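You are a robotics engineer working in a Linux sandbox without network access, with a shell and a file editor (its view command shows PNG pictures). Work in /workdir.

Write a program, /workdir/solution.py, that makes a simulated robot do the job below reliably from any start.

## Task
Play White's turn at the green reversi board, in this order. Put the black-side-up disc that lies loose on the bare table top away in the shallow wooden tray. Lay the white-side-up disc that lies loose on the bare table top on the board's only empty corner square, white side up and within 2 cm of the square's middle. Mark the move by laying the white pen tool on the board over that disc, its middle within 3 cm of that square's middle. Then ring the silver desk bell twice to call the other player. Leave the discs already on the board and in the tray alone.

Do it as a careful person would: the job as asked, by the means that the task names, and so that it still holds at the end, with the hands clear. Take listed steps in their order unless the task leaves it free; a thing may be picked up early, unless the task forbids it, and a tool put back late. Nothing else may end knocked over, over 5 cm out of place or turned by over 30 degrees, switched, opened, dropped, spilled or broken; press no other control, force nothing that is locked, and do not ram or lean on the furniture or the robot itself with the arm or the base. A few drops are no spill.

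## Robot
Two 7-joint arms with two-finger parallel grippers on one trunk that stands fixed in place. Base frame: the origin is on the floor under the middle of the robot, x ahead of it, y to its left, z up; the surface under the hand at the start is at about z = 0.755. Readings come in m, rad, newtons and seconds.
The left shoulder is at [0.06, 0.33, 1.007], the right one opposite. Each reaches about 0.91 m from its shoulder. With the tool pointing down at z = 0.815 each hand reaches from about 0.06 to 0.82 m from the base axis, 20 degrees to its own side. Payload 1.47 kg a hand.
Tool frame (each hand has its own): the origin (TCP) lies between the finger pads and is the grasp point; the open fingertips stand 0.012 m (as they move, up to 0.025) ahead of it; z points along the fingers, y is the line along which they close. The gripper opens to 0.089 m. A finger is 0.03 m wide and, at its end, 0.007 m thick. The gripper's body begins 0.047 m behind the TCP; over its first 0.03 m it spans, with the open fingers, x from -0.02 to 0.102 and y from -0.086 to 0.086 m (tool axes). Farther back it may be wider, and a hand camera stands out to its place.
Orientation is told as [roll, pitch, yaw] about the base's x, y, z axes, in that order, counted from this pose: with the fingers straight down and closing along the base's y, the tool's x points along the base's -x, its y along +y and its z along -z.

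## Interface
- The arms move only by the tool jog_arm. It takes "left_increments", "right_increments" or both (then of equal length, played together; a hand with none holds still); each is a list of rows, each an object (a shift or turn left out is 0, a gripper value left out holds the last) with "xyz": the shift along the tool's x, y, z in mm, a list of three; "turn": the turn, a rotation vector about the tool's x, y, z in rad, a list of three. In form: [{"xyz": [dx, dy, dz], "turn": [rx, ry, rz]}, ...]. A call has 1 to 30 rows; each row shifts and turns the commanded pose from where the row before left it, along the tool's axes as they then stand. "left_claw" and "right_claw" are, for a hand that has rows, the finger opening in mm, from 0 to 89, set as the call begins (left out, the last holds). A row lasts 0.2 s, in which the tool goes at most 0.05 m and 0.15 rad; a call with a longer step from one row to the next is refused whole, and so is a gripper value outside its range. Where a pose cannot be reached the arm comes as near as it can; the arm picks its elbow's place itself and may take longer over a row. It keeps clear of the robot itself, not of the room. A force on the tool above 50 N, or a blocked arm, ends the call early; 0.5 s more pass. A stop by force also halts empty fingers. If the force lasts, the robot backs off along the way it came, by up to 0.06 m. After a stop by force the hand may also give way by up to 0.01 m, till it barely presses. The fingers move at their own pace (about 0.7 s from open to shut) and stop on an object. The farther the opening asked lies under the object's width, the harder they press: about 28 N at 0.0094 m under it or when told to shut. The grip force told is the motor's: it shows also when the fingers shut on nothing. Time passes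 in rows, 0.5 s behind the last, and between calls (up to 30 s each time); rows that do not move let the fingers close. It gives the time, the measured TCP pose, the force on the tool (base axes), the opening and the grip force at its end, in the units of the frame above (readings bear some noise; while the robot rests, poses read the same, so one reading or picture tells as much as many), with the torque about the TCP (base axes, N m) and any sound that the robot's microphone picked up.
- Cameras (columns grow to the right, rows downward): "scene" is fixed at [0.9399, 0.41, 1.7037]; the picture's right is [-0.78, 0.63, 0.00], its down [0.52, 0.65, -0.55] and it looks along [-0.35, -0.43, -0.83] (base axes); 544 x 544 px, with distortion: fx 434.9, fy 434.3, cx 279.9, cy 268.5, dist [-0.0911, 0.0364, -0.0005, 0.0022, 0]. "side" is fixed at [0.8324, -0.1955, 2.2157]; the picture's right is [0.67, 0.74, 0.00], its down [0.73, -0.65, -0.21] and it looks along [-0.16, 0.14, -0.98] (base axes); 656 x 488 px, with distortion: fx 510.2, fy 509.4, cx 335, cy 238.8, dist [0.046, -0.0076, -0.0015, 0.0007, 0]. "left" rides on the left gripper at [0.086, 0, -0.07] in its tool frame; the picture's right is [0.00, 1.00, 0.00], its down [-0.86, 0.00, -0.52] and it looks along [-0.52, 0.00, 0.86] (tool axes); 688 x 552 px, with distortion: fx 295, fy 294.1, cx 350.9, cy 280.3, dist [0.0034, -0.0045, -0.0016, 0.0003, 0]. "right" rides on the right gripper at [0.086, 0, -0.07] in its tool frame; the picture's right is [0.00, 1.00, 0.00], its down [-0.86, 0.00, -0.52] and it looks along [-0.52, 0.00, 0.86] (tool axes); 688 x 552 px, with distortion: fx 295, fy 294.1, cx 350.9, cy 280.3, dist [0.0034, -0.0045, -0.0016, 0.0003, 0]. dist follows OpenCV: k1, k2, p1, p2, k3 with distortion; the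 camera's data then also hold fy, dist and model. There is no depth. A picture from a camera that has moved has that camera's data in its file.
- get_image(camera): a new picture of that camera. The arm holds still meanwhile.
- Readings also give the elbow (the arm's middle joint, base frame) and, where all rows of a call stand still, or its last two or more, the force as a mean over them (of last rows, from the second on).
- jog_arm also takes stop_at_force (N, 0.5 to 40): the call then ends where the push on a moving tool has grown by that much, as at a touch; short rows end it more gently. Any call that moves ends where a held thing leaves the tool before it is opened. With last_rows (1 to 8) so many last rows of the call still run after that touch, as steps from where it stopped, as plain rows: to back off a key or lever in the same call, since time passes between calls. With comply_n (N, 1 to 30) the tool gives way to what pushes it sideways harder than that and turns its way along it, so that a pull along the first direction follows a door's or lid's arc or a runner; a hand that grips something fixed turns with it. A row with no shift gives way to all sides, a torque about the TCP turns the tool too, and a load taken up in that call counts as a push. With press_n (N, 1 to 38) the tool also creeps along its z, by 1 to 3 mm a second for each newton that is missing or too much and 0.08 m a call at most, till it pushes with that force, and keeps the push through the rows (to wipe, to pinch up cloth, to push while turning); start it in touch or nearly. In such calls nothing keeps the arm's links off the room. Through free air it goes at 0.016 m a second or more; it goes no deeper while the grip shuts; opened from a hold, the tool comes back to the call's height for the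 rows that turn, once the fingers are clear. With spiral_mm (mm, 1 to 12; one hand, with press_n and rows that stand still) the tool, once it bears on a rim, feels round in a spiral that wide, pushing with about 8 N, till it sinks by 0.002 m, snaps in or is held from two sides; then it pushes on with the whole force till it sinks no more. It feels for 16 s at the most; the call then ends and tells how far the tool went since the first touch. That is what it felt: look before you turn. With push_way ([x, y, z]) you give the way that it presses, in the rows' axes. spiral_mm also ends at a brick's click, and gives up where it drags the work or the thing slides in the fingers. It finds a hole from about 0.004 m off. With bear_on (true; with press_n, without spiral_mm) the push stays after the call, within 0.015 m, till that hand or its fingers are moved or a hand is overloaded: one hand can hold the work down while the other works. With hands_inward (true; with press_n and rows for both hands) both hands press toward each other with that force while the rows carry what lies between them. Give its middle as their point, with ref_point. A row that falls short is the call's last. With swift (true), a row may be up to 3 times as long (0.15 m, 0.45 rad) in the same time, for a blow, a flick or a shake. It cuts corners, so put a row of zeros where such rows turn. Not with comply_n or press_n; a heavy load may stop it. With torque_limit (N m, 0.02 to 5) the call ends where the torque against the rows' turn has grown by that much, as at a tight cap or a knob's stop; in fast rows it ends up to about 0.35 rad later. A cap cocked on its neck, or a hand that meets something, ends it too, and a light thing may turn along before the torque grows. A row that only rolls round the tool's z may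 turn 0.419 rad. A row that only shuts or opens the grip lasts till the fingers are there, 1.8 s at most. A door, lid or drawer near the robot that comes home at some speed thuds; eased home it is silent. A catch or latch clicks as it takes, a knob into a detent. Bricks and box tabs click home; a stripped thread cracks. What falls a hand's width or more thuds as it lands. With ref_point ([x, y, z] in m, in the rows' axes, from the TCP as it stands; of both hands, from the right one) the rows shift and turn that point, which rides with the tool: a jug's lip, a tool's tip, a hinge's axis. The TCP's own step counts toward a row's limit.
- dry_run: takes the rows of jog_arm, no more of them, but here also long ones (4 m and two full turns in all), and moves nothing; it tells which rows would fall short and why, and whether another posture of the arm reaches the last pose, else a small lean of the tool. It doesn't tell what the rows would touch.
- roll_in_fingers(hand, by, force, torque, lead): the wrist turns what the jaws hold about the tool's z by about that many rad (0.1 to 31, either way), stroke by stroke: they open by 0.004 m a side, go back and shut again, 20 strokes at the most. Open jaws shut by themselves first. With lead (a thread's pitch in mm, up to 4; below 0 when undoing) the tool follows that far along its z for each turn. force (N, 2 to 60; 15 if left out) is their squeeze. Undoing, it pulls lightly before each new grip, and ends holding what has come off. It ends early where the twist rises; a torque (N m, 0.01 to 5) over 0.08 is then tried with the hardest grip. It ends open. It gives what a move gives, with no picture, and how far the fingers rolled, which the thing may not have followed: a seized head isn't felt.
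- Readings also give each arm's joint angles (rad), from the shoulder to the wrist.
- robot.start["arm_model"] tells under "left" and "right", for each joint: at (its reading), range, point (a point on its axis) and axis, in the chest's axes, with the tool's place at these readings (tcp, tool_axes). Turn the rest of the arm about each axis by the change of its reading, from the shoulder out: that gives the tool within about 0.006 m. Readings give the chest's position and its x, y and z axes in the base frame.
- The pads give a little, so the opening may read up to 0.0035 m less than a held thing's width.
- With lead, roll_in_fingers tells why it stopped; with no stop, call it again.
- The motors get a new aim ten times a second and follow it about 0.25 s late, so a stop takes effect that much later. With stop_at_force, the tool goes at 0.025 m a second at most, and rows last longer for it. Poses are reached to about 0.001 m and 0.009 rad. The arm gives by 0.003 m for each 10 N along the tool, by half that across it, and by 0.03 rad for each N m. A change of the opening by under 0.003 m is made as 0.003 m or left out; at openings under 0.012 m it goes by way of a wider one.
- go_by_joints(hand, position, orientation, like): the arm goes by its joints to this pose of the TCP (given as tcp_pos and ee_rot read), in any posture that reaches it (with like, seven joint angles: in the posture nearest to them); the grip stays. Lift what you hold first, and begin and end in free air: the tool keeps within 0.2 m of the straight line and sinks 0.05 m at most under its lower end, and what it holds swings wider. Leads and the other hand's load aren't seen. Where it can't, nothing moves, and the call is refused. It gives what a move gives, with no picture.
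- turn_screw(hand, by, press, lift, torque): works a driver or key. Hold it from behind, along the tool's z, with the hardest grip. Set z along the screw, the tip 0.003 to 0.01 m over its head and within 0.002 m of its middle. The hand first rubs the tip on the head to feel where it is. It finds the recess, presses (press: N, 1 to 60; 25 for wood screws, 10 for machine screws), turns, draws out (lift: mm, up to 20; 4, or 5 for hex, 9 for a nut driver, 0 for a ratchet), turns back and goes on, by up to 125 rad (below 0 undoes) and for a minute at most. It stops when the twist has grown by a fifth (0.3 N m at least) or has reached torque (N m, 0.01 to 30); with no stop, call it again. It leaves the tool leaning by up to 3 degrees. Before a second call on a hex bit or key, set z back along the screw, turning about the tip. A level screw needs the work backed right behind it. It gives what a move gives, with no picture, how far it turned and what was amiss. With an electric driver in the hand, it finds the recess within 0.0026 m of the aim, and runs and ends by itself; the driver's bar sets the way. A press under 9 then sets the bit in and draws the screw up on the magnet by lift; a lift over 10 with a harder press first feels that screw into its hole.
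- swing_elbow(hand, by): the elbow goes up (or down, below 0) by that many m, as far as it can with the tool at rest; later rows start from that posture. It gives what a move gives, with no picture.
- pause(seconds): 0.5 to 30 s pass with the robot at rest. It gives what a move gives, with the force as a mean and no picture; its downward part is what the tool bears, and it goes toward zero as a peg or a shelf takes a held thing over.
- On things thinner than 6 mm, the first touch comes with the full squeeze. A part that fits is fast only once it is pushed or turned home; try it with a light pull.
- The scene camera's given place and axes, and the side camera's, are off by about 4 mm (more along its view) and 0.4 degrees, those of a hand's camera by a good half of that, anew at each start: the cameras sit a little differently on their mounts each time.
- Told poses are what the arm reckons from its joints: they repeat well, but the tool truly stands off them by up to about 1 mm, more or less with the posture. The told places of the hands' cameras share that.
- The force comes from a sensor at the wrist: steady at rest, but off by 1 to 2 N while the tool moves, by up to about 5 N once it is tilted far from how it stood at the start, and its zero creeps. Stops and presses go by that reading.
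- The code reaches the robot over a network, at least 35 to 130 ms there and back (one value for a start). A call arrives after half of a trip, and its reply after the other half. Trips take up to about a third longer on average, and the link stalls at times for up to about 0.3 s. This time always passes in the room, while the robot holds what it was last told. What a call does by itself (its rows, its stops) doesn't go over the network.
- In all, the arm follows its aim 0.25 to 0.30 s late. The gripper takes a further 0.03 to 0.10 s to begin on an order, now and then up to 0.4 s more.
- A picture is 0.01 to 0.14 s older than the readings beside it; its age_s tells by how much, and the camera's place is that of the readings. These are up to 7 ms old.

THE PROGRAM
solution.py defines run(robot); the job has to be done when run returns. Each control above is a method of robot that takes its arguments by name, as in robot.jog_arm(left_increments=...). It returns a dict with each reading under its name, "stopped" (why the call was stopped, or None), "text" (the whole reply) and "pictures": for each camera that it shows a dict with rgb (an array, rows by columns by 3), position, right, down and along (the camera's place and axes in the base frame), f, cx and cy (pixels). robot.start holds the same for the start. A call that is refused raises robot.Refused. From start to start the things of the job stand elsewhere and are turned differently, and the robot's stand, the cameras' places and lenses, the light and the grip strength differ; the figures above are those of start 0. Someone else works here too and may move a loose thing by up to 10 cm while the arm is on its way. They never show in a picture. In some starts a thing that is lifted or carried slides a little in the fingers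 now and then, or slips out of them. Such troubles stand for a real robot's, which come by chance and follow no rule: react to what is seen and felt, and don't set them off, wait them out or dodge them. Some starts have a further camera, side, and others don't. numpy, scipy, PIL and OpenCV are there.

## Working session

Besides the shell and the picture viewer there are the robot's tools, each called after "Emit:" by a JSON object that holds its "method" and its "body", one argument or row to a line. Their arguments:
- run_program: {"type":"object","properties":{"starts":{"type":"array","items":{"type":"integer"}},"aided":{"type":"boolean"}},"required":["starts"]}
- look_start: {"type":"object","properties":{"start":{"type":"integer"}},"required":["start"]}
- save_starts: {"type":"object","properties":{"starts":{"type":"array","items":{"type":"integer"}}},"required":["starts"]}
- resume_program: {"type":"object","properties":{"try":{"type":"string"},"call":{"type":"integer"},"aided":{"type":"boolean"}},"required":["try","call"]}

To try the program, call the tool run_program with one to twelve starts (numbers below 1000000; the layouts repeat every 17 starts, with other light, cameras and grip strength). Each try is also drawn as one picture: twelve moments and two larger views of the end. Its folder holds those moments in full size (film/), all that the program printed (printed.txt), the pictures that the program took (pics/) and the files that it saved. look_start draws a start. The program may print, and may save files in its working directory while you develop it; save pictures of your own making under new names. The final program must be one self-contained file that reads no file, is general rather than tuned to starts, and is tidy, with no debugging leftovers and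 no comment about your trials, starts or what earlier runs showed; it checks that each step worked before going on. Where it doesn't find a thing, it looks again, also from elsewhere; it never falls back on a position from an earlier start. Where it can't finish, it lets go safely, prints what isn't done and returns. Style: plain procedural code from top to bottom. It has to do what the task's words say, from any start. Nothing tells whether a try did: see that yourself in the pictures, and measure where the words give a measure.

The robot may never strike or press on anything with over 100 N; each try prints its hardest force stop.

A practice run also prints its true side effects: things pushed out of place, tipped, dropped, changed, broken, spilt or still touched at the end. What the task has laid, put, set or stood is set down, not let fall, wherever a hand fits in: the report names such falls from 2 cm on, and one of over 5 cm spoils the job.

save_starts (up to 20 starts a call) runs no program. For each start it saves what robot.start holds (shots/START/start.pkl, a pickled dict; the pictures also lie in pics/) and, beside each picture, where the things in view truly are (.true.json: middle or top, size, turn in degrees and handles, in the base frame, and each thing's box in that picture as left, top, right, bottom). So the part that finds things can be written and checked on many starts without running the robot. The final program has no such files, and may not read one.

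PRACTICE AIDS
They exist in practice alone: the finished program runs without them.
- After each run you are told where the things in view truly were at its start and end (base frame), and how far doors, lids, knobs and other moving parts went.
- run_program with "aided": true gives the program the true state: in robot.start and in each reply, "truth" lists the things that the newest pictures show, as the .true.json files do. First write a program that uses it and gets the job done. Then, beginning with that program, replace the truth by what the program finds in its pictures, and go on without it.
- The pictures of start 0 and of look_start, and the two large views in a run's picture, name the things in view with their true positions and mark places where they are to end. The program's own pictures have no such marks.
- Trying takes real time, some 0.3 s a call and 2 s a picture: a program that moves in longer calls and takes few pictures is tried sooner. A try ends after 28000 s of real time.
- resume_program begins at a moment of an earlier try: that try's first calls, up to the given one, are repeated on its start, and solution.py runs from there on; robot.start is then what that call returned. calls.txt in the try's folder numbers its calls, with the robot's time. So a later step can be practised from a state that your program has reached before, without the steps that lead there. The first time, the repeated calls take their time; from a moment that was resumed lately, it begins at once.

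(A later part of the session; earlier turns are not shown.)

```bash
cd /workdir; cat -n dev/main.py | sed -n 1,450p
```

```text
     1	"""Plays White's turn at the reversi board: black disc, white disc, pen tool, desk bell.
     2	
     3	Things are spotted in top views made from the cameras' pictures, measured from straight
     4	above with a hand's camera, and picked up and set down by touch. A thing is a dict with its
     5	kind, its middle (on the surface that it lies on) and its yaw. A pose is the TCP's place
     6	followed by roll, pitch and yaw. Lengths are in metres, angles in radians.
     7	"""
     8	import cv2
     9	import numpy as np
    10	from scipy import ndimage, optimize, special
    11	from scipy.spatial.transform import Rotation
    12	
    13	# The things.
    14	DISC_RADIUS, DISC_THICK = 0.017, 0.0064
    15	SQUARE, FELT_HALF, WELL_HALF, BOARD_HALF, STAND_HALF = 0.042, 0.171, 0.173, 0.196, 0.264
    16	STAND_HEIGHT, FELT_HEIGHT, RIM_HEIGHT = 0.031, 0.0535, 0.0595
    17	TRAY_HALF, TRAY_INNER_HALF = np.array([0.080, 0.0475]), np.array([0.0755, 0.043])
    18	TRAY_HEIGHT, TRAY_FLOOR = 0.018, 0.005
    19	PEN_BODY_HALF, PEN_WIDTH, PEN_THICK = 0.047, 0.0125, 0.0114
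    20	PEN_BALANCE, PEN_MIDDLE = 0.009, 0.0205  # from the middle of the white body toward the tip
    21	BELL_RADIUS, BELL_DOME, BELL_HEIGHT = 0.0425, 0.045, 0.063
    22	WIDTHS = {'black': 2 * DISC_RADIUS, 'white': 2 * DISC_RADIUS, 'pen': PEN_WIDTH}
    23	NAMES = {'black': 'black disc', 'white': 'white disc', 'pen': 'pen tool', 'tray': 'tray',
    24	         'bell': 'bell', 'board': "board's empty corner"}
    25	
    26	# The robot.
    27	SIDES = {'left': 1, 'right': -1}
    28	SHOULDERS = {hand: np.array([0.06, 0.33 * side, 1.007]) for hand, side in SIDES.items()}
    29	PARKING = {hand: np.array([0.34, 0.52 * side, 0.98]) for hand, side in SIDES.items()}
    30	TOOL_DOWN = np.diag([-1.0, 1.0, -1.0])
    31	FINGER_HALF_WIDTH, FINGER_THICK, WIDE_OPEN, CAMERA_BEHIND = 0.015, 0.007, 0.089, 0.086
    32	REACH, WRIST_RANGE = 0.68, 2.6
    33	CROSSING = 0.2  # how far past the middle a hand may work and stay clear of the parked other one
    34	START_SURFACE = 0.755
    35	
    36	# The way of working.
    37	LOOK_HEIGHT, LOOK_AHEAD = 0.22, 0.06
    38	GRASP_GAP, CARRY_GAP, RELEASE, TOUCH_FORCE = 0.008, 0.016, 0.005, 3
    39	WORKSPACE_MIDDLE, WORKSPACE_HALF = np.array([0.57, 0.0]), np.array([0.45, 0.66])
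    40	VANTAGE_POINTS = [(0.40, 0.0), (0.62, -0.2), (0.62, 0.2), (0.35, 0.3), (0.35, -0.3)]
    41	MEETING_PLACE, MEETING_HEIGHT = (0.40, 0.0), 0.18
    42	TRIES = 8
    43	
    44	UP = np.array([0.0, 0.0, 1.0])
    45	
    46	
    47	# ---------------------------------------------------------------- geometry
    48	
    49	def heading(angle):
    50	    """Level unit vector(s) at this angle from the base's x."""
    51	    return np.stack([np.cos(angle), np.sin(angle), np.zeros_like(angle)], -1)
    52	
    53	
    54	def about_z(angle):
    55	    return Rotation.from_euler('z', angle).as_matrix()
    56	
    57	
    58	def wrapped(angle):
    59	    return (angle + np.pi) % (2 * np.pi) - np.pi
    60	
    61	
    62	def at_height(point, z):
    63	    return np.array([point[0], point[1], z])
    64	
    65	
    66	def apart(a, b):
    67	    """Distance between points, seen from above."""
    68	    return np.hypot(a[..., 0] - b[..., 0], a[..., 1] - b[..., 1])
    69	
    70	
    71	def local(thing, points):
    72	    """Points in the axes of a thing."""
    73	    return (points - thing['middle']) @ about_z(thing['yaw'])
    74	
    75	
    76	def placed(thing, points):
    77	    """Points that are given in the axes of a thing, in the base frame."""
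    78	    return thing['middle'] + np.asarray(points) @ about_z(thing['yaw']).T
    79	
    80	
    81	def within(thing, half, points):
    82	    """Which points lie in a rectangle round a thing's middle."""
    83	    return np.all(np.abs(local(thing, points)[..., :2]) < half, axis=-1)
    84	
    85	
    86	def grid(middle, z, half, step, yaw=0.0):
    87	    """Level lattice of points round a middle."""
    88	    counts = np.round(np.broadcast_to(half, 2) / step)
    89	    a, b = np.meshgrid(*[np.arange(-count, count + 1) * step for count in counts], indexing='ij')
    90	    return at_height(middle, z) + a[..., None] * heading(yaw) + b[..., None] * heading(yaw + np.pi / 2)
    91	
    92	
    93	def circle(radius, count):
    94	    """Outline of a circle: points and outward normals."""
    95	    normals = heading(np.arange(count) * 2 * np.pi / count)
    96	    return radius * normals, normals
    97	
    98	
    99	def rectangle(half, counts, span):
   100	    """Outline of a rectangle, over that share of each side: points and outward normals."""
   101	    points, normals = [], []
   102	    for axis in (0, 1):
   103	        for sign in (-1, 1):
   104	            for share in ((np.arange(counts[axis]) + 0.5) / counts[axis] * 2 - 1) * span:
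   105	                normals.append(sign * np.eye(3)[axis])
   106	                points.append(normals[-1] * half[axis] + np.eye(3)[1 - axis] * share * half[1 - axis])
   107	    return np.array(points), np.array(normals)
   108	
   109	
   110	# ---------------------------------------------------------------- pictures
   111	
   112	def project(view, points):
   113	    """Columns and rows at which a camera sees points; far off the picture if it doesn't."""
   114	    ray = points - view['position']
   115	    depth = np.maximum(ray @ view['along'], 1e-3)
   116	    x = np.clip(ray @ view['right'] / depth, -1.6, 1.6)
   117	    y = np.clip(ray @ view['down'] / depth, -1.6, 1.6)
   118	    k1, k2, p1, p2, k3 = view.get('dist', np.zeros(5))
   119	    r2 = x * x + y * y
   120	    gain = 1 + np.clip(r2 * (k1 + r2 * (k2 + r2 * k3)), -0.25, 0.25)
   121	    column = view['cx'] + view['f'] * (x * gain + 2 * p1 * x * y + p2 * (r2 + 2 * x * x))
   122	    row = view['cy'] + view.get('fy', view['f']) * (y * gain + p1 * (r2 + 2 * y * y) + 2 * p2 * x * y)
   123	    return column, row
   124	
   125	
   126	def on_level(view, point, z):
   127	    """Where the line of sight through a point meets the level z."""
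   128	    ray = point - view['position']
   129	    return at_height(view['position'] + ray * (z - view['position'][2]) / ray[2], z)
   130	
   131	
   132	def make_view(picture, hidden):
   133	    """A picture with the colour measures that the finders use; the `hidden` bodies are blanked."""
   134	    view = dict(picture)
   135	    for key in ('position', 'right', 'down', 'along'):
   136	        view[key] = np.array(picture[key], float)
   137	    rgb = cv2.GaussianBlur(np.asarray(picture['rgb'], np.float32), (0, 0), 0.7)
   138	    blank = np.zeros(rgb.shape[:2], np.uint8)
   139	    for corners in hidden:
   140	        if np.any((corners - view['position']) @ view['along'] > 0):
   141	            pixels = np.stack(project(view, corners), -1).round().astype(np.int32)
   142	            cv2.fillConvexPoly(blank, cv2.convexHull(pixels), 1)
   143	    rgb[blank > 0] = np.nan
   144	    red, green, blue = np.moveaxis(rgb + 12, -1, 0) / 267
   145	    view['pale'] = np.log(blue / red)
   146	    view['orange'] = -view['pale']
   147	    view['felt'] = np.log(green / red * np.minimum(green / blue, 1))
   148	    view['white'] = np.minimum(blue, 1.2 * red) ** 2 / red
   149	    view['black'] = 1 - red
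   150	    view['bright'] = green
   151	    return view
   152	
   153	
   154	def sample(view, measure, points):
   155	    """A colour measure at points in space; NaN where they are out of sight."""
   156	    column, row = (np.atleast_2d(c).astype(np.float32) for c in project(view, points))
   157	    values = cv2.remap(np.ascontiguousarray(view[measure]), column, row, cv2.INTER_LINEAR,
   158	                       borderMode=cv2.BORDER_CONSTANT, borderValue=np.nan)
   159	    return values.reshape(points.shape[:-1])
   160	
   161	
   162	def darkest(view, points):
   163	    """The 'black' measure round each point, so that thin dark lines count in full."""
   164	    return np.fmax.reduce([sample(view, 'black', points + nudge) for nudge in circle(0.0012, 5)[0]])
   165	
   166	
   167	def typical(values, share=0.5):
   168	    """Quantile of the values that were in sight."""
   169	    values = values[np.isfinite(values)]
   170	    return float(np.quantile(values, share)) if values.size else np.nan
   171	
   172	
   173	def shifted(top, offsets, step):
   174	    """For each offset, what a top view shows that far from each of its cells."""
   175	    cells = np.round(offsets[:, :2] / step).astype(int)
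   176	    pad = np.abs(cells).max()
   177	    padded = np.pad(top, pad, constant_values=np.nan)
   178	    rows, columns = top.shape
   179	    return np.stack([padded[pad + i:pad + i + rows, pad + j:pad + j + columns] for i, j in cells])
   180	
   181	
   182	def contrast(top, step, outline, inward, outward, share, yaw=0.0):
   183	    """How much higher a top view is inside an outline than outside; that share may be weaker."""
   184	    points, normals = (part @ about_z(yaw).T for part in outline)
   185	    steps = shifted(top, points - inward * normals, step) - shifted(top, points + outward * normals, step)
   186	    rank = int(share * len(points))
   187	    return np.partition(np.nan_to_num(steps, nan=-1.0), rank, axis=0)[rank]
   188	
   189	
   190	def fit_outline(view, measure, outline, heights, thing, reach, free_height=False):
   191	    """Slides an upright thing's outline onto the edges at which a colour measure falls outward.
   192	
   193	    `heights` are those of the outline on the near and on the far side. Gives the thing anew,
   194	    with the share of the outline that lies on a clear edge as its support.
   195	    """
   196	    middle, yaw = thing['middle'].copy(), thing['yaw']
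   197	    pixel = np.linalg.norm(middle - view['position']) / view['f']
   198	    for reach in np.maximum(reach * np.array([1, 0.7, 0.45, 0.3, 0.2]), 3 * pixel):
   199	        arms, normals = (part @ about_z(yaw).T for part in outline)
   200	        points = middle + arms
   201	        outward = ((points - view['position']) * normals).sum(1)
   202	        points[:, 2] += np.where(outward < 0, *heights)
   203	        steps = np.arange(-reach - 3 * pixel, reach + 3 * pixel, pixel / 4)
   204	        profiles = sample(view, measure, points[:, None] + steps[:, None] * normals[:, None])
   205	        falls = np.nan_to_num(-4 * ndimage.gaussian_filter1d(profiles, 2.5, axis=1, order=1))
   206	        falls[:, np.abs(steps) > reach] = 0
   207	        gaps, strength = steps[falls.argmax(1)], falls.max(1)
   208	        clear = strength > max(0.25 * np.quantile(strength, 0.6), 0.008)
   209	        depth = view['position'][2] - middle[2]
   210	        rates = np.column_stack([normals[:, :2], np.cross(arms, normals)[:, 2] / 0.1,
   211	                                 outward / depth * free_height])
   212	        weights = trust = clear * strength / (strength.mean() + 1e-9)
   213	        for spread in np.geomspace(reach, max(reach / 6, 0.5 * pixel), 6):
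   214	            change = np.linalg.solve(rates.T @ (weights[:, None] * rates) + 1e-3 * np.eye(4),
   215	                                     rates.T @ (weights * gaps))
   216	            misses = gaps - rates @ change
   217	            weights = trust / (1 + (misses / spread) ** 2) ** 2
   218	        if abs(change[3]) > 0.3 * depth:
   219	            return dict(thing, support=0.0)
   220	        middle += change[[0, 1, 3]]
   221	        yaw += change[2] / 0.1
   222	    return dict(thing, middle=middle, yaw=yaw, support=np.mean(clear & (np.abs(misses) < 1.3 * pixel)))
   223	
   224	
   225	# ---------------------------------------------------------------- the board
   226	
   227	def square_middles(board):
   228	    """The middles of the 8 by 8 squares; the board's x and y lead to the empty corner, the last."""
   229	    return grid(board['middle'], board['middle'][2], 3.5 * SQUARE, SQUARE / 2, board['yaw'])[::2, ::2]
   230	
   231	
   232	def empty_squares(view, board):
   233	    """For each square, whether its middle shows green."""
   234	    spots = np.vstack([circle(0.005, 4)[0], circle(0.010, 8)[0]]) + DISC_THICK / 2 * UP
   235	    felt = sample(view, 'felt', square_middles(board).reshape(-1, 1, 3) + spots)
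   236	    return (felt > 0.4).mean(1).reshape(8, 8) > 0.6
   237	
   238	
   239	def felt_rectangle(view, z):
   240	    """The largest green field as a view shows it on the level z: middle, yaw and side lengths."""
   241	    step = 0.003
   242	    points = grid(WORKSPACE_MIDDLE + [0.15, 0], z, WORKSPACE_HALF + [0.15, 0.1], step)
   243	    green, bright = sample(view, 'felt', points) > 0.4, sample(view, 'bright', points)
   244	    green = ndimage.binary_opening(green & (bright > 0.7 * typical(bright[green], 0.6)), np.ones((2, 2)))
   245	    labels, count = ndimage.label(ndimage.maximum_filter(green, 11))
   246	    if not count:
   247	        return None
   248	    largest = 1 + np.argmax(ndimage.sum(green, labels, np.arange(1, count + 1)))
   249	    middle, sides, degrees = cv2.minAreaRect(points[green & (labels == largest)][:, :2].astype(np.float32))
   250	    return at_height(middle, z), np.radians(degrees), np.array(sides) + step
   251	
   252	
   253	def spot_board(view):
   254	    """The board, if a view shows its whole width in a dark rim, with one empty corner."""
   255	    z = START_SURFACE
   256	    for _ in range(3):
   257	        found = felt_rectangle(view, z)
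   258	        if found is None or not 0.24 < found[2].mean() < 0.46:
   259	            return None
   260	        middle, yaw, sides = found
   261	        middle = view['position'] + (middle - view['position']) * 2 * FELT_HALF / sides.mean()
   262	        z = middle[2]
   263	    board = {'kind': 'board', 'middle': middle, 'yaw': yaw}
   264	    rim = placed(board, rectangle([(WELL_HALF + BOARD_HALF) / 2] * 2, (12, 12), 0.9)[0])
   265	    corners = empty_squares(view, board)[[7, 0, 0, 7], [7, 7, 0, 0]]
   266	    if np.ptp(sides) > 0.02 or not typical(sample(view, 'bright', rim), 0.7) < 0.35 or corners.sum() != 1:
   267	        return None
   268	    board['yaw'] += np.argmax(corners) * np.pi / 2
   269	    return board
   270	
   271	
   272	def measure_board(view, board):
   273	    """The board anew, from the lines round its empty corner in a close view, or None."""
   274	    pixel = (view['position'][2] - board['middle'][2]) / view['f']
   275	    ridge = cv2.morphologyEx(np.nan_to_num(view['bright']), cv2.MORPH_BLACKHAT, np.ones((5, 5)))
   276	    ridge *= ndimage.binary_erosion(view['felt'] > 0.4, iterations=2)
   277	    across, along = np.meshgrid(np.arange(-1, 4) * SQUARE, np.arange(-SQUARE, 4 * SQUARE, 0.003))
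   278	    lines = np.column_stack([across.ravel(), along.ravel(), np.zeros(along.size)])
   279	    lines = np.vstack([lines, lines[:, [1, 0, 2]]])
   280	    pivot = np.array([2.5 * SQUARE, 2.5 * SQUARE, 0])
   281	    start = placed(board, pivot)
   282	    ray = (view['position'] - start) / (view['position'][2] - start[2])
   283	
   284	    def changed(change):
   285	        yaw = board['yaw'] + change[3] / 0.1
   286	        middle = start + [change[0], change[1], 0] + change[2] * 2 * ray - about_z(yaw) @ pivot
   287	        return dict(board, middle=middle, yaw=yaw)
   288	
   289	    def misfit(change):
   290	        return -np.nan_to_num(sample(view, 'lines', placed(changed(change), lines))).mean()
   291	
   292	    view = dict(view, lines=cv2.GaussianBlur(ridge, (0, 0), 0.002 / pixel))
   293	    shifts = np.arange(-0.018, 0.0181, 0.003)
   294	    best = min((np.array([x, y, z, 0.0]) for x in shifts for y in shifts for z in shifts[::2] * 0.8), key=misfit)
   295	    for blur in (0.002, 0.0007):
   296	        view['lines'] = cv2.GaussianBlur(ridge, (0, 0), blur / pixel)
   297	        options = {'initial_simplex': np.vstack([best, best + blur * np.eye(4)]), 'xatol': 5e-5, 'fatol': 1}
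   298	        best = optimize.minimize(misfit, best, method='Nelder-Mead', options=options).x
   299	    board = changed(best)
   300	    edge, normals = rectangle([FELT_HALF] * 2, (16, 16), 1.0)
   301	    near = edge[:, :2].min(1) > 2 * SQUARE
   302	    inside, outside = (sample(view, 'felt', placed(board, (edge + gap * normals)[near])) for gap in (-0.008, 0.012))
   303	    sharp = misfit(best) < 2 * misfit(best + [0.006, 0.006, 0, 0])
   304	    return board if sharp and typical(inside, 0.6) > 0.4 > typical(outside, 0.8) else None
   305	
   306	
   307	# ---------------------------------------------------------------- spotting the other things
   308	
   309	def disc_score(view, points, step, colour):
   310	    """How much each cell looks like the middle of a disc with that side up (1: clearly)."""
   311	    edge, points = circle(DISC_RADIUS, 16), points + 0.8 * DISC_THICK * UP
   312	    score = contrast(sample(view, colour, points), step, edge, 0.006, 0.008, 0.2)
   313	    if colour == 'black':  # its face may mirror a lamp, its edge stays dark
   314	        score = np.maximum(score, contrast(darkest(view, points), step, edge, 0.001, 0.009, 0.2))
   315	    return score / 0.3
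   316	
   317	
   318	def pen_score(view, points, step):
   319	    """How much each cell looks like the middle of the pen's white body, and at what yaw."""
   320	    top = sample(view, 'white', points + 0.7 * PEN_THICK * UP)
   321	    sides, ends = rectangle([PEN_BODY_HALF, 0.0], (0, 6), 1.0), rectangle([0.04, 0.0], (1, 0), 0.0)
   322	    yaws = np.arange(24) * np.pi / 24
   323	    scores = np.stack([np.minimum(contrast(top, step, sides, 0.0, 0.019, 0.1, yaw),
   324	                                  contrast(top, step, ends, 0.0, 0.042, 0.0, yaw)) for yaw in yaws])
   325	    return scores.max(0) / 0.2, yaws[scores.argmax(0)]
   326	
   327	
   328	def tray_score(view, points, step):
   329	    """How much each cell looks like the middle of the tray, and at what yaw."""
   330	    top = sample(view, 'orange', points + 0.6 * TRAY_HEIGHT * UP)
   331	    edge, yaws = rectangle(TRAY_HALF, (4, 6), 0.85), np.arange(18) * np.pi / 18
   332	    scores = np.stack([contrast(top, step, edge, 0.009, 0.016, 0.15, yaw) for yaw in yaws])
   333	    return scores.max(0) / 0.25, yaws[scores.argmax(0)]
   334	
   335	
   336	def bell_score(view, points, step):
   337	    """How much each cell looks like the bell: a black foot, a band that mirrors the table, a grey dome."""
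   338	    def ranked(measure, height, radius):
   339	        ring = shifted(sample(view, measure, points + height * UP), circle(radius, 12)[0], step)
   340	        return np.sort(np.nan_to_num(ring, nan=9.0), axis=0)
   341	
   342	    foot = contrast(darkest(view, points + 0.004 * UP), step, circle(BELL_RADIUS, 24), 0.002, 0.012, 0.6)
   343	    wood = ranked('pale', 0.0, BELL_RADIUS + 0.014)[3]
   344	    band = ranked('pale', 0.02, BELL_RADIUS - 0.008)[3] - wood
   345	    dome = ranked('pale', BELL_DOME, 0.015) - wood
   346	    blue = np.maximum(dome[10], ranked('pale', BELL_DOME, 0.028)[10] - wood)
   347	    shine = ranked('bright', BELL_DOME, 0.015)[3]
   348	    return np.min([foot / 0.25, (0.2 - band) / 0.15, dome[2] / 0.15, (0.95 - blue) / 0.2, shine / 0.15 - 1], axis=0)
   349	
   350	
   351	def spot(kind, views, points, allowed):
   352	    """Likely places of a thing among a lattice of points, by the votes of the views, the best first."""
   353	    step = apart(points[0, 0], points[0, 1])
   354	    votes, yaws, strongest = np.zeros((3, *points.shape[:2]))
   355	    for view in views:
   356	        if kind == 'pen':
   357	            score, yaw = pen_score(view, points, step)
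   358	        elif kind == 'tray':
   359	            score, yaw = tray_score(view, points, step)
   360	        elif kind == 'bell':
   361	            score, yaw = bell_score(view, points, step), 0.0
   362	        else:
   363	            score, yaw = disc_score(view, points, step, kind), 0.0
   364	        score = np.tanh(np.maximum(score, 0))
   365	        votes += ndimage.gaussian_filter(ndimage.maximum_filter(score, 5), 1) + 0.2 * score
   366	        yaws, strongest = np.where(score > strongest, yaw, yaws), np.maximum(score, strongest)
   367	    peaks = (votes == ndimage.maximum_filter(votes, 9)) & (votes > 0.25) & allowed
   368	    return [{'kind': kind, 'middle': points[peaks][i], 'yaw': yaws[peaks][i]} for i in np.argsort(-votes[peaks])]
   369	
   370	
   371	# ---------------------------------------------------------------- measuring them from close by
   372	
   373	def fit_disc(view, rough, squash=1.0):
   374	    """Fits a disc's face, as a circle or squashed along the disc's x."""
   375	    points, normals = circle(DISC_RADIUS, 48)
   376	    normals = normals / [squash, 1, 1]
   377	    outline = points * [squash, 1, 1], normals / np.linalg.norm(normals, axis=1, keepdims=True)
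   378	    return dict(fit_outline(view, rough['kind'], outline, (DISC_THICK / 2, DISC_THICK), rough, 0.008), squash=squash)
   379	
   380	
   381	def measure_disc(view, rough):
   382	    """The disc from its outline, an oval if it leans, or None if no disc with that side up is there."""
   383	    disc = fit_disc(view, rough)
   384	    if disc['support'] < (0.62 if rough['kind'] == 'black' else 0.72):
   385	        ovals = [fit_disc(view, dict(rough, yaw=yaw), 0.78) for yaw in np.arange(4) * np.pi / 4]
   386	        disc = max(ovals, key=lambda oval: oval['support'])
   387	        if disc['support'] < 0.8:
   388	            return None
   389	    ring = circle(1.0, 24)[0] * [disc['squash'], 1, 1]
   390	    edge, face = (placed(disc, radius * ring + DISC_THICK * UP) for radius in (DISC_RADIUS - 0.0015, 0.012))
   391	    if rough['kind'] == 'black':
   392	        return disc if typical(darkest(view, edge), 0.4) > 0.65 else None
   393	    return disc if typical(sample(view, 'white', face), 0.2) > 0.4 else None
   394	
   395	
   396	def measure_pen(view, rough):
   397	    """The pen from the sides and ends of its white body, or None; its x leads to the tip."""
   398	    pen = dict(rough)
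   399	    for reach in (0.009, 0.003):
   400	        sides = rectangle([0.9 * PEN_BODY_HALF, PEN_WIDTH / 2], (0, 24), 1.0)
   401	        pen = fit_outline(view, 'white', sides, (0.0, PEN_THICK), pen, reach)
   402	        strip = sample(view, 'white', grid(pen['middle'], pen['middle'][2] + PEN_THICK, (0.1, 0.004), 0.001, pen['yaw']))
   403	        full, partly = (ndimage.uniform_filter1d(np.nan_to_num(profile), 9) for profile in (strip.min(1), strip.max(1)))
   404	        cells, half = np.arange(60, 141), round(1000 * PEN_BODY_HALF)
   405	        steps = [full[cells + sign * (half - 4)] - full[cells + sign * (half + 4)] for sign in (-1, 1)]
   406	        best = np.argmax(sum(steps) + np.minimum(*steps))
   407	        pen['middle'] = placed(pen, [(cells[best] - 100) / 1000, 0, 0])
   408	    lanes = grid(pen['middle'], pen['middle'][2] + 0.007, (0.04, 0.012), 0.004, pen['yaw'])
   409	    right, body, left = sample(view, 'white', lanes[:, ::3]).T
   410	    stands_out = typical(body - np.fmax(left, right), 0.6) > 0.2 and typical(sample(view, 'pale', lanes[:, 3])) < 0.25
   411	    if pen['support'] < 0.45 or np.minimum(*steps)[best] < 0.05 or not stands_out:
   412	        return None
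   413	    if partly[cells[best] - half - 8] > partly[cells[best] + half + 8]:
   414	        pen['yaw'] += np.pi
   415	    return pen
   416	
   417	
   418	def measure_tray(view, rough):
   419	    """The tray from the inner edge of its rim, or None."""
   420	    edge = rectangle(TRAY_INNER_HALF, (12, 20), 0.75)
   421	    tray = fit_outline(view, 'orange', edge, (TRAY_HEIGHT, TRAY_HEIGHT), rough, 0.012, free_height=True)
   422	    return tray if tray['support'] > 0.8 and abs(tray['middle'][2] - rough['middle'][2]) < 0.025 else None
   423	
   424	
   425	def measure_bell(view, rough):
   426	    """The bell from the outline of its foot, or None."""
   427	    bell = fit_outline(view, 'black', circle(BELL_RADIUS, 64), (0.0, 0.004), rough, 0.009)
   428	    return bell if bell['support'] > 0.55 else None
   429	
   430	
   431	MEASURES = {'black': measure_disc, 'white': measure_disc, 'pen': measure_pen,
   432	            'tray': measure_tray, 'bell': measure_bell}
   433	
   434	
   435	# ---------------------------------------------------------------- what is known of the table
   436	
   437	def resting_discs(job):
   438	    """The discs that are to stay where they are, on the board and in the tray."""
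   439	    on_board = [{'kind': 'played', 'middle': middle} for middle in square_middles(job['board'])[~job['board']['empty']]]
   440	    return on_board + job.get('tray', {}).get('discs', [])
   441	
   442	
   443	def near_any(things, radius, points):
   444	    """Which points lie within a radius of any of these things' middles."""
   445	    near = np.zeros(points.shape[:-1], bool)
   446	    for thing in things:
   447	        near |= apart(points, thing['middle']) < radius
   448	    return near
   449	
   450	
```

```bash
cd /workdir; cat -n dev/main.py | sed -n 450,920p
```

```text
   450	
   451	def ground(job, points):
   452	    """Height of the table, the stand, the board, the tray, their discs or the bell under each point."""
   453	    height = np.zeros(points.shape[:-1])
   454	    if 'bell' in job:
   455	        height[apart(points, job['bell']['middle']) < BELL_RADIUS] = BELL_HEIGHT
   456	    if 'tray' in job:
   457	        height[within(job['tray'], TRAY_HALF, points)] = TRAY_HEIGHT
   458	        height[within(job['tray'], TRAY_INNER_HALF, points)] = TRAY_FLOOR
   459	    for half, level in ((STAND_HALF, STAND_HEIGHT), (BOARD_HALF, RIM_HEIGHT), (WELL_HALF, FELT_HEIGHT)):
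   460	        height[within(job['board'], half, points)] = level
   461	    return job['table'] + height + DISC_THICK * near_any(resting_discs(job), DISC_RADIUS, points)
   462	
   463	
   464	def level_of(job, thing):
   465	    """Height of the surface that a thing lies or stands on."""
   466	    return float(ground(job, thing['middle'][None])[0]) if thing['kind'] in WIDTHS else job['table']
   467	
   468	
   469	def possible(job, kind, points):
   470	    """Which points a thing may be at: on the bare table or, once handled, anywhere but where a like disc rests."""
   471	    if kind not in WIDTHS:
   472	        return ~within(job['board'], STAND_HALF, points)
   473	    if kind not in job['handled']:
   474	        return ground(job, points) == job['table']
   475	    alike = {'black': ('played', 'black'), 'white': ('played', 'black', 'white'), 'pen': ()}[kind]
   476	    return ~near_any([disc for disc in resting_discs(job) if disc['kind'] in alike], 0.02, points)
   477	
   478	
   479	def search_area(job, kind, middle, half):
   480	    """A lattice on the surfaces round a middle, and where on it the thing may be."""
   481	    points = grid(middle, job['table'], half, 0.003)
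   482	    if kind in WIDTHS:
   483	        points[..., 2] = ground(job, points)
   484	    return points, possible(job, kind, points)
   485	
   486	
   487	def observe(job, view, rough):
   488	    """The thing that a close view shows at or near a rough place, or None."""
   489	    kind = rough['kind']
   490	    likely = spot(kind, [view], *search_area(job, kind, rough['middle'], 0.2))[:4]
   491	    for candidate in sorted(likely, key=lambda thing: apart(thing['middle'], rough['middle'])):
   492	        thing = MEASURES[kind](view, candidate)
   493	        if thing is not None and possible(job, kind, thing['middle'][None])[0]:
   494	            return dict(thing, middle=on_level(view, thing['middle'], level_of(job, thing)), view=view)
   495	    return None
   496	
   497	
   498	def room_map(job, view, middle, level, own=None):
   499	    """A function that gives the least distance of an outline from what stands up from a level.
   500	
   501	    What stands up is the known furniture, and whatever doesn't look like the wood round it,
   502	    save for the thing `own`.
   503	    """
   504	    step, half = 0.001, 0.11
   505	    points = grid(middle, level + 0.8 * DISC_THICK, half, step)
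   506	    heights, pale = ground(job, points), sample(view, 'pale', points)
   507	    wood = (np.abs(heights - level) < 0.003) & ~within(job['board'], BOARD_HALF, points)
   508	    strange = wood & ((pale > typical(pale[wood], 0.4) + 0.22) | (sample(view, 'black', points) > 0.75))
   509	    if own is not None and own['kind'] == 'pen':
   510	        strange &= ~within(own, (0.1, PEN_WIDTH / 2 + 0.003), points)
   511	    elif own is not None:
   512	        strange &= apart(points, own['middle']) > DISC_RADIUS + 0.003
   513	    blocked = np.pad((ndimage.binary_opening(strange) | (heights > level + 0.003))[1:-1, 1:-1], 1, constant_values=True)
   514	    room = step * (ndimage.distance_transform_edt(~blocked) - ndimage.distance_transform_edt(blocked))
   515	
   516	    def least_room(outlines):
   517	        cells = np.moveaxis(outlines[..., :2] - points[0, 0, :2], -1, 0) / step
   518	        gaps = ndimage.map_coordinates(room, cells, order=1, mode='nearest')
   519	        return -0.0015 * special.logsumexp(-gaps / 0.0015, axis=-1)
   520	
   521	    return least_room
   522	
   523	
   524	def finger_prints(opening):
   525	    """The outer faces of both fingers, seen from above, in the hand's level axes."""
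   526	    return rectangle([FINGER_HALF_WIDTH * 7 / 6, opening / 2 + FINGER_THICK], (0, 7), 1.0)[0]
   527	
   528	
   529	# ---------------------------------------------------------------- moving
   530	
   531	def fingertip(opening):
   532	    """How far the fingertips stand ahead of the TCP."""
   533	    return np.interp(opening, [0.0, 0.03, 0.045, 0.055, 0.07, 0.089], [0.025, 0.025, 0.0238, 0.0222, 0.0187, 0.0124])
   534	
   535	
   536	def tool_axes(pose):
   537	    return Rotation.from_euler('xyz', pose[3:]).as_matrix() @ TOOL_DOWN
   538	
   539	
   540	def measured_pose(job, hand):
   541	    return np.concatenate([job['now'][hand + '_tcp_pos'], job['now'][hand + '_ee_rot']])
   542	
   543	
   544	def gripper_bodies(job):
   545	    """Corners of the convex parts of both grippers."""
   546	    bodies = []
   547	    for hand in SIDES:
   548	        pose, inner = measured_pose(job, hand), job['now'][hand + '_width'] / 2 - 0.001
   549	        tip = fingertip(2 * inner)
   550	        finger = [(inner, tip + 0.001), (inner + 0.009, tip + 0.001), (inner, tip - 0.045), (inner + 0.019, tip - 0.045)]
   551	        link = [(inner, tip - 0.04), (inner + 0.021, tip - 0.036), (0.004, -0.055), (0.07, -0.06)]
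   552	        parts = [[(x, sign * y, z) for x in (-0.016, 0.016) for y, z in part] for part in (finger, link) for sign in (-1, 1)]
   553	        parts.append([(x, y, -0.046) for x in (-0.02, 0.028) for y in (-0.08, 0.08)])
   554	        bodies += [pose[:3] + np.array(part) @ tool_axes(pose).T for part in parts]
   555	    return bodies
   556	
   557	
   558	def follow(job, hand, waypoints, step=0.04, opening=None, **limits):
   559	    """Leads a hand along straight lines through poses; True if it got to the last."""
   560	    path = [job['aim'][hand]]
   561	    for waypoint in waypoints:
   562	        way = waypoint - path[-1]
   563	        count = np.ceil(max(np.linalg.norm(way[:3]) / step, np.abs(way[3:]).sum() / 0.135, 1))
   564	        path += list(np.linspace(path[-1], waypoint, int(count) + 1)[1:])
   565	    if opening is not None:
   566	        limits[hand + '_claw'] = 1000 * opening
   567	    for first in range(1, len(path), 30):
   568	        rows, pose = [], job['aim'][hand]
   569	        for goal in path[first:first + 30]:
   570	            axes = tool_axes(pose)
   571	            rows.append({'xyz': (1000 * axes.T @ (goal - pose)[:3]).tolist(),
   572	                         'turn': Rotation.from_matrix(axes.T @ tool_axes(goal)).as_rotvec().tolist()})
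   573	            pose = goal
   574	        job['now'] = job['robot'].jog_arm(**{hand + '_increments': rows}, **limits)
   575	        job['clicks'] += str(job['now'].get('heard')).count('click')
   576	        miss = wrapped(measured_pose(job, hand) - pose)
   577	        arrived = not job['now']['stopped'] and np.linalg.norm(miss[:3]) < 0.003 and np.abs(miss[3:]).max() < 0.03
   578	        job['aim'][hand] = pose + (0.3 if arrived else 1.0) * miss
   579	        if not arrived:
   580	            return False
   581	    return True
   582	
   583	
   584	def move(job, hand, position, yaw=None, pitch=0.0, **options):
   585	    yaw = job['aim'][hand][5] if yaw is None else yaw
   586	    return follow(job, hand, [np.array([*position, 0.0, pitch, yaw])], **options)
   587	
   588	
   589	def grip(job, hand, opening):
   590	    job['now'] = job['robot'].jog_arm(**{hand + '_increments': [{}], hand + '_claw': 1000 * opening})
   591	
   592	
   593	def holds(job, hand, kind):
   594	    return abs(job['now'][hand + '_width'] - WIDTHS[kind]) < 0.004 and job['now'][hand + '_grip_force'] > 3
   595	
   596	
   597	def bearing(hand, position):
   598	    """Direction of a place from a shoulder."""
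   599	    return np.arctan2(position[1] - SHOULDERS[hand][1], position[0] - SHOULDERS[hand][0])
   600	
   601	
   602	def nearer_hand(position):
   603	    return min(SIDES, key=lambda hand: apart(position, SHOULDERS[hand]))
   604	
   605	
   606	def other_hand(hand):
   607	    return 'left' if hand == 'right' else 'right'
   608	
   609	
   610	def in_range(hand, points):
   611	    """Which points a hand can work at."""
   612	    return (apart(points, SHOULDERS[hand]) < REACH + 0.14) & (SIDES[hand] * points[..., 1] > -CROSSING)
   613	
   614	
   615	def wrist_angle(job, hand, position, yaw):
   616	    """About where the arm's last joint would stand with the hand at this place and yaw."""
   617	    aim = job['aim'][hand]
   618	    swing = bearing(hand, position) - bearing(hand, aim)
   619	    return job['now'][hand + '_joint angles'][6] + SIDES[hand] * (yaw - aim[5] - swing)
   620	
   621	
   622	def unwound(job, hand, position, yaw):
   623	    """This yaw, give or take whole turns, such that the last joint is nearest to its middle."""
   624	    angle = wrist_angle(job, hand, position, yaw)
   625	    return yaw + SIDES[hand] * (wrapped(angle) - angle)
   626	
   627	
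   628	def strain(job, hand, position, yaw):
   629	    """How far beyond its safe range the last joint would stand."""
   630	    return max(abs(wrapped(wrist_angle(job, hand, position, yaw))) - WRIST_RANGE, 0.0)
   631	
   632	
   633	def easy_yaw(job, hand, position):
   634	    """The yaw nearest to the present one that leaves the last joint room at this place."""
   635	    yaw = job['aim'][hand][5]
   636	    angle = wrist_angle(job, hand, position, yaw)
   637	    return yaw + SIDES[hand] * (np.clip(angle, 0.3 - WRIST_RANGE, WRIST_RANGE - 0.3) - angle)
   638	
   639	
   640	def travel(job, hand, position, yaw=None):
   641	    """Goes straight up to where nothing is in the way, then over to a place, opening the hand."""
   642	    aim, clear = job['aim'][hand], min(position[2], job['table'] + LOOK_HEIGHT)
   643	    if aim[2] < clear - 0.02:
   644	        move(job, hand, at_height(aim, clear), pitch=aim[4])
   645	    yaw = easy_yaw(job, hand, position) if yaw is None else unwound(job, hand, position, yaw)
   646	    move(job, hand, position, yaw, opening=WIDE_OPEN)
   647	
   648	
   649	def park(job, hand):
   650	    if np.linalg.norm(job['aim'][hand][:3] - PARKING[hand]) > 0.01:
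   651	        travel(job, hand, PARKING[hand])
   652	
   653	
   654	# ---------------------------------------------------------------- looking
   655	
   656	def take_view(job, camera):
   657	    picture = job['robot'].get_image(camera=camera)['pictures'][camera]
   658	    if camera in job['offsets']:
   659	        offset = about_z(job['aim'][camera][5]) @ job['offsets'][camera]
   660	        picture = dict(picture, position=picture['position'] + offset)
   661	    return make_view(picture, gripper_bodies(job))
   662	
   663	
   664	def look_down(job, hand, point, yaw=None):
   665	    """A view of a point from nearly straight above, with the other hand out of the way."""
   666	    park(job, other_hand(hand))
   667	    if yaw is None:
   668	        far = apart(point, SHOULDERS[hand]) > REACH - 0.03
   669	        yaw = bearing(hand, point) + np.pi if far else easy_yaw(job, hand, point)
   670	    position = at_height(point, job['table'] + LOOK_HEIGHT) + (CAMERA_BEHIND - LOOK_AHEAD) * heading(yaw)
   671	    position -= max(apart(position, SHOULDERS[hand]) - REACH, 0) * heading(bearing(hand, position))
   672	    travel(job, hand, position, yaw)
   673	    return take_view(job, hand)
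   674	
   675	
   676	def wide_views(job, anew=False):
   677	    """Yields sets of views: the first pictures (unless anew), new ones with the hands parked, then from elsewhere."""
   678	    if not anew:
   679	        yield job['first views']
   680	    for hand in SIDES:
   681	        park(job, hand)
   682	    yield [take_view(job, camera) for camera in job['robot'].start['pictures']]
   683	    for point in np.array(VANTAGE_POINTS):
   684	        hand = nearer_hand(point)
   685	        park(job, other_hand(hand))
   686	        views = []
   687	        for turn in (-2.0, 0.0, 2.0):
   688	            position = at_height(point, job['table'] + LOOK_HEIGHT + 0.08)
   689	            travel(job, hand, position, bearing(hand, point) + np.pi + turn)
   690	            views.append(take_view(job, hand))
   691	        yield views
   692	
   693	
   694	def inspect(job, hand, rough, yaw=None):
   695	    """Looks down at a thing, following it, till it is seen twice at one place; None if it isn't."""
   696	    hand = hand or nearer_hand(rough['middle'])
   697	    for _ in range(TRIES):
   698	        if not in_range(hand, rough['middle']):
   699	            break
   700	        thing = observe(job, look_down(job, hand, rough['middle'], yaw), rough)
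   701	        if thing is None or 'view' in rough and apart(thing['middle'], rough['middle']) < 0.002:
   702	            return thing
   703	        rough = thing
   704	    return None
   705	
   706	
   707	def likely_places(job, kinds, hand, near):
   708	    """Yields rough things to inspect, the likeliest first, looking farther afield as it goes on."""
   709	    if near is not None:
   710	        yield from ({'kind': kind, 'middle': near} for kind in kinds)
   711	    for views in wide_views(job, anew=near is not None):
   712	        for kind in kinds:
   713	            points, allowed = search_area(job, kind, WORKSPACE_MIDDLE, WORKSPACE_HALF)
   714	            allowed &= np.any([in_range(one, points) for one in ([hand] if hand else SIDES)], axis=0)
   715	            yield from spot(kind, views, points, allowed)[:3]
   716	
   717	
   718	def find(job, kind, hand=None, near=None):
   719	    """Finds and measures a thing: near a place if one is given, else or then all over the table.
   720	
   721	    The white disc, once handled, is also looked for with its black side up.
   722	    """
   723	    for rough in likely_places(job, [kind, 'black'] if kind == 'white' and kind in job['handled'] else [kind], hand, near):
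   724	        thing = inspect(job, hand, rough)
   725	        if thing is not None:
   726	            return thing
   727	    raise RuntimeError(f'the {NAMES[kind]} was not found')
   728	
   729	
   730	def calibrate(job, hand, thing):
   731	    """Notes how far a hand's camera sits off its told place, from opposite views of a thing at rest."""
   732	    yaw = job['aim'][hand][5]
   733	    angle = wrist_angle(job, hand, thing['middle'], yaw)
   734	    yaw += SIDES[hand] * (np.copysign(np.pi / 2, angle) - angle)
   735	    seen = [inspect(job, hand, thing, yaw + turn) for turn in (0, np.pi, 0)]
   736	    if None not in seen:
   737	        first, opposite, last = (one['middle'] for one in seen)
   738	        if apart(first, last) < 0.002 and apart(first, opposite) < 0.025:
   739	            job['offsets'][hand] = at_height(opposite - first, 0.0) / 2 @ about_z(yaw)
   740	
   741	
   742	def find_board(job):
   743	    """Finds the board, measures it at its empty corner and notes which squares are empty."""
   744	    for views in wide_views(job):
   745	        spotted = [(view, spot_board(view)) for view in views]
   746	        spotted = [(view, board) for view, board in spotted if board is not None]
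   747	        for _, rough in spotted:
   748	            job['table'] = rough['middle'][2] - FELT_HEIGHT
   749	            corner = square_middles(rough)[6, 6]
   750	            close = look_down(job, nearer_hand(corner), corner)
   751	            board = measure_board(close, rough)
   752	            if board is not None and empty_squares(close, board)[7, 7]:
   753	                empty = np.any([empty_squares(*pair) for pair in [*spotted, (close, board)]], axis=0)
   754	                job['board'], job['table'] = dict(board, empty=empty), board['middle'][2] - FELT_HEIGHT
   755	                return
   756	    raise RuntimeError(f"the {NAMES['board']} was not found")
   757	
   758	
   759	# ---------------------------------------------------------------- picking up, carrying, setting down
   760	
   761	def grip_point(thing):
   762	    return placed(thing, [PEN_BALANCE if thing['kind'] == 'pen' else 0.0, 0, 0])
   763	
   764	
   765	def plan_grasp(job, hand, thing, failed):
   766	    """The hand's yaw, and its shift off the thing's grip point, that leave the fingers most room."""
   767	    least_room = room_map(job, thing['view'], thing['middle'], thing['middle'][2], thing)
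   768	    prints = finger_prints(WIDTHS[thing['kind']] + 2 * GRASP_GAP)
   769	    prints = np.vstack([prints, prints * [1, 0.8, 1]])
   770	    point, now = grip_point(thing), job['aim'][hand][5]
   771	    yaws = thing['yaw'] + np.array([0, np.pi]) if thing['kind'] == 'pen' else now + np.arange(36) * np.pi / 18
   772	
   773	    def merit(grasp):
   774	        yaw, shift = grasp
   775	        room = least_room(placed({'middle': point, 'yaw': yaw}, prints + [shift, 0, 0]))
   776	        repeats = sum(abs(wrapped(2 * (yaw - old))) < 0.8 for old in failed)
   777	        return (min(room, 0.01) - 0.3 * abs(shift) - 0.004 * repeats - 0.2 * strain(job, hand, point, yaw)
   778	                - 0.0003 * abs(unwound(job, hand, point, yaw) - now))
   779	
   780	    return max(((yaw, shift) for yaw in yaws for shift in (0.0, -0.007, 0.007)), key=merit)
   781	
   782	
   783	def still_there(job, hand, thing):
   784	    """Whether the lowered hand's camera shows the thing where it was measured."""
   785	    view = take_view(job, hand)
   786	    if thing['kind'] == 'pen':
   787	        fits = [measure_pen(view, thing)]
   788	    else:
   789	        whole = fit_outline(view, 'pale', circle(DISC_RADIUS, 48), (0.0, DISC_THICK), thing, 0.008)
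   790	        fits = [fit_disc(view, thing), whole]
   791	    return any(fit is not None and fit['support'] > 0.45 and apart(fit['middle'], thing['middle']) < 0.008
   792	               for fit in fits)
   793	
   794	
   795	def feel_down(job, hand, position, level):
   796	    """Lowers the fingertips to a little under a level till they, or what they hold, touch."""
   797	    tip = fingertip(job['now'][hand + '_width'])
   798	    move(job, hand, at_height(position, level + tip - 0.012), step=0.003, stop_at_force=TOUCH_FORCE)
   799	    return job['now'][hand + '_tcp_pos'][2] - tip
   800	
   801	
   802	def pick_up(job, hand, thing, yaw, shift, wary):
   803	    """Grasps a thing by its sides and lifts it a little; True if it is held.
   804	
   805	    If wary, it gives up where the pictures on the way down don't show the thing in its place.
   806	    """
   807	    kind, level = thing['kind'], thing['middle'][2]
   808	    position = grip_point(thing) + shift * heading(yaw)
   809	    over = at_height(position, level + 0.055)
   810	    if not move(job, hand, over, unwound(job, hand, over, yaw), opening=WIDTHS[kind] + 2 * GRASP_GAP):
   811	        return False
   812	    if wary and not still_there(job, hand, thing):
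   813	        return False
   814	    touched = feel_down(job, hand, position, level)
   815	    if touched > level + (0.012 if wary else TRAY_HEIGHT + 0.006) or wary and not still_there(job, hand, thing):
   816	        return False
   817	    if level == job['table'] and wary and kind not in job['handled']:
   818	        job['table'] = level = touched
   819	    height = max(touched, level - 0.002) + fingertip(WIDTHS[kind]) + 0.001
   820	    move(job, hand, at_height(position, height))
   821	    grip(job, hand, 0.0)
   822	    if holds(job, hand, kind):
   823	        move(job, hand, at_height(position, height + 0.012))
   824	    if holds(job, hand, kind):
   825	        return True
   826	    let_go(job, hand)
   827	    return False
   828	
   829	
   830	def carry(job, hand, kind, position, yaw):
   831	    """Carries a thing low over what is in the way, so that it can't fall far; True if it got there."""
   832	    start, goal = job['aim'][hand], np.array([*position, 0.0, 0.0, unwound(job, hand, position, yaw)])
   833	    count = max(apart(start, goal) / 0.02, abs(goal[5] - start[5]) / 0.135)
   834	    path = np.linspace(start, goal, int(count) + 2)
   835	    half = (0.095, 0.03) if kind == 'pen' else (0.03, 0.035)
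   836	    below = [ground(job, grid(pose, 0.0, half, 0.005, pose[5])).max() for pose in path]
   837	    below = np.maximum(ndimage.maximum_filter1d(below, 3), job['table'] + PEN_THICK)
   838	    path[:, 2] = below + CARRY_GAP + fingertip(WIDTHS[kind])
   839	    return follow(job, hand, path) and holds(job, hand, kind)
   840	
   841	
   842	def let_go(job, hand):
   843	    """Sets down by touch what the hand holds, if anything, right where it is, and opens just clear of it."""
   844	    width, position = job['now'][hand + '_width'], job['aim'][hand][:3]
   845	    if width > 0.004 and job['now'][hand + '_grip_force'] > 3:
   846	        feel_down(job, hand, position, ground(job, position[None])[0])
   847	        if job['now'][hand + '_width'] > 0.004:
   848	            grip(job, hand, width + RELEASE)
   849	
   850	
   851	def facing(job, hand, gap):
   852	    """The pose of a hand that points at the other one, with its fingertips that far from the meeting place."""
   853	    side = SIDES[hand]
   854	    position = at_height(MEETING_PLACE, job['table'] + MEETING_HEIGHT)
   855	    position[1] += side * (fingertip(2 * DISC_RADIUS) + gap)
   856	    return np.array([*position, side * np.pi / 2, side * np.pi / 4, unwound(job, hand, position, np.pi)])
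   857	
   858	
   859	def turn_over(job, giver, shift, point):
   860	    """Passes a held disc to the other hand, which so has its other side up, and sets it down at a point."""
   861	    taker = other_hand(giver)
   862	    poses = {hand: [facing(job, hand, gap) for gap in (0.12, -0.003)] for hand in SIDES}
   863	    for hand in (giver, taker):
   864	        poses[hand].insert(0, poses[hand][0] * [1, 1, 1, 0, 0, 1])
   865	    poses[giver][-1][:3] -= shift * tool_axes(poses[giver][-1])[:, 0]
   866	    move(job, giver, at_height(job['aim'][giver], poses[giver][0][2]))
   867	    if follow(job, giver, poses[giver]) and follow(job, taker, poses[taker][:-1], opening=2 * (DISC_RADIUS + GRASP_GAP)):
   868	        if follow(job, taker, poses[taker][-1:], step=0.005, stop_at_force=2 * TOUCH_FORCE):
   869	            grip(job, taker, 0.0)
   870	    keeper = taker if holds(job, taker, 'white') else giver
   871	    grip(job, other_hand(keeper), 2 * (DISC_RADIUS + GRASP_GAP))
   872	    follow(job, other_hand(keeper), poses[other_hand(keeper)][1::-1])
   873	    park(job, other_hand(keeper))
   874	    follow(job, keeper, poses[keeper][1::-1])
   875	    carry(job, keeper, 'white', point, easy_yaw(job, keeper, point))
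   876	    let_go(job, keeper)
   877	
   878	
   879	def bring(job, hand, kind, survey_places, is_in_place):
   880	    """Takes a loose thing to one of its places, anew if it is moved or slips, till it is seen there.
   881	
   882	    A place is where the thing's grip point is to lie, with the yaw of the pen or of the hand.
   883	    """
   884	    thing = find(job, kind, hand)
   885	    first_place, places, failed, unconfirmed = thing['middle'], None, [], None
   886	    for _ in range(TRIES):
   887	        if hand not in job['offsets']:
   888	            calibrate(job, hand, thing)
   889	        places = places or survey_places(job, hand)
   890	        yaw, shift = plan_grasp(job, hand, thing, failed)
   891	        seen, near = inspect(job, hand, thing, yaw), thing['middle']
   892	        if seen is not None and apart(seen['middle'], near) < 0.012 and (
   893	                kind != 'pen' or abs(wrapped(seen['yaw'] - thing['yaw'])) < 0.05):
   894	            wary = unconfirmed is None or apart(unconfirmed, seen['middle']) > 0.004
   895	            if not pick_up(job, hand, seen, yaw, shift, wary):
   896	                failed, unconfirmed = failed + [yaw] * (not wary), seen['middle']
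   897	            elif seen['kind'] != kind:
   898	                turn_over(job, hand, shift, first_place)
   899	                near, failed, unconfirmed = first_place, [], None
   900	            else:
   901	                job['handled'].add(kind)
   902	                turn = yaw - seen['yaw'] if kind == 'pen' else 0.0
   903	                point, yaw = min(places, key=lambda place: strain(job, hand, place[0], place[1] + turn))
   904	                if carry(job, hand, kind, point + shift * heading(yaw + turn), yaw + turn):
   905	                    places = None
   906	                near, failed, unconfirmed = job['aim'][hand][:3], [], None
   907	                let_go(job, hand)
   908	        thing = find(job, kind, hand, near)
   909	        if thing['kind'] == kind and is_in_place(job, thing):
   910	            return thing
   911	    raise RuntimeError(f'the {NAMES[kind]} did not get to its place')
   912	
   913	
   914	# ---------------------------------------------------------------- the steps
   915	
   916	def note_tray(job, tray):
   917	    """Keeps a measured tray, with the middles of the discs that lie in it."""
   918	    points = grid(tray['middle'], job['table'] + TRAY_FLOOR, 0.12, 0.003)
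   919	    inside = within(tray, TRAY_HALF - DISC_RADIUS, points)
   920	    discs = [measure_disc(tray['view'], rough)
```

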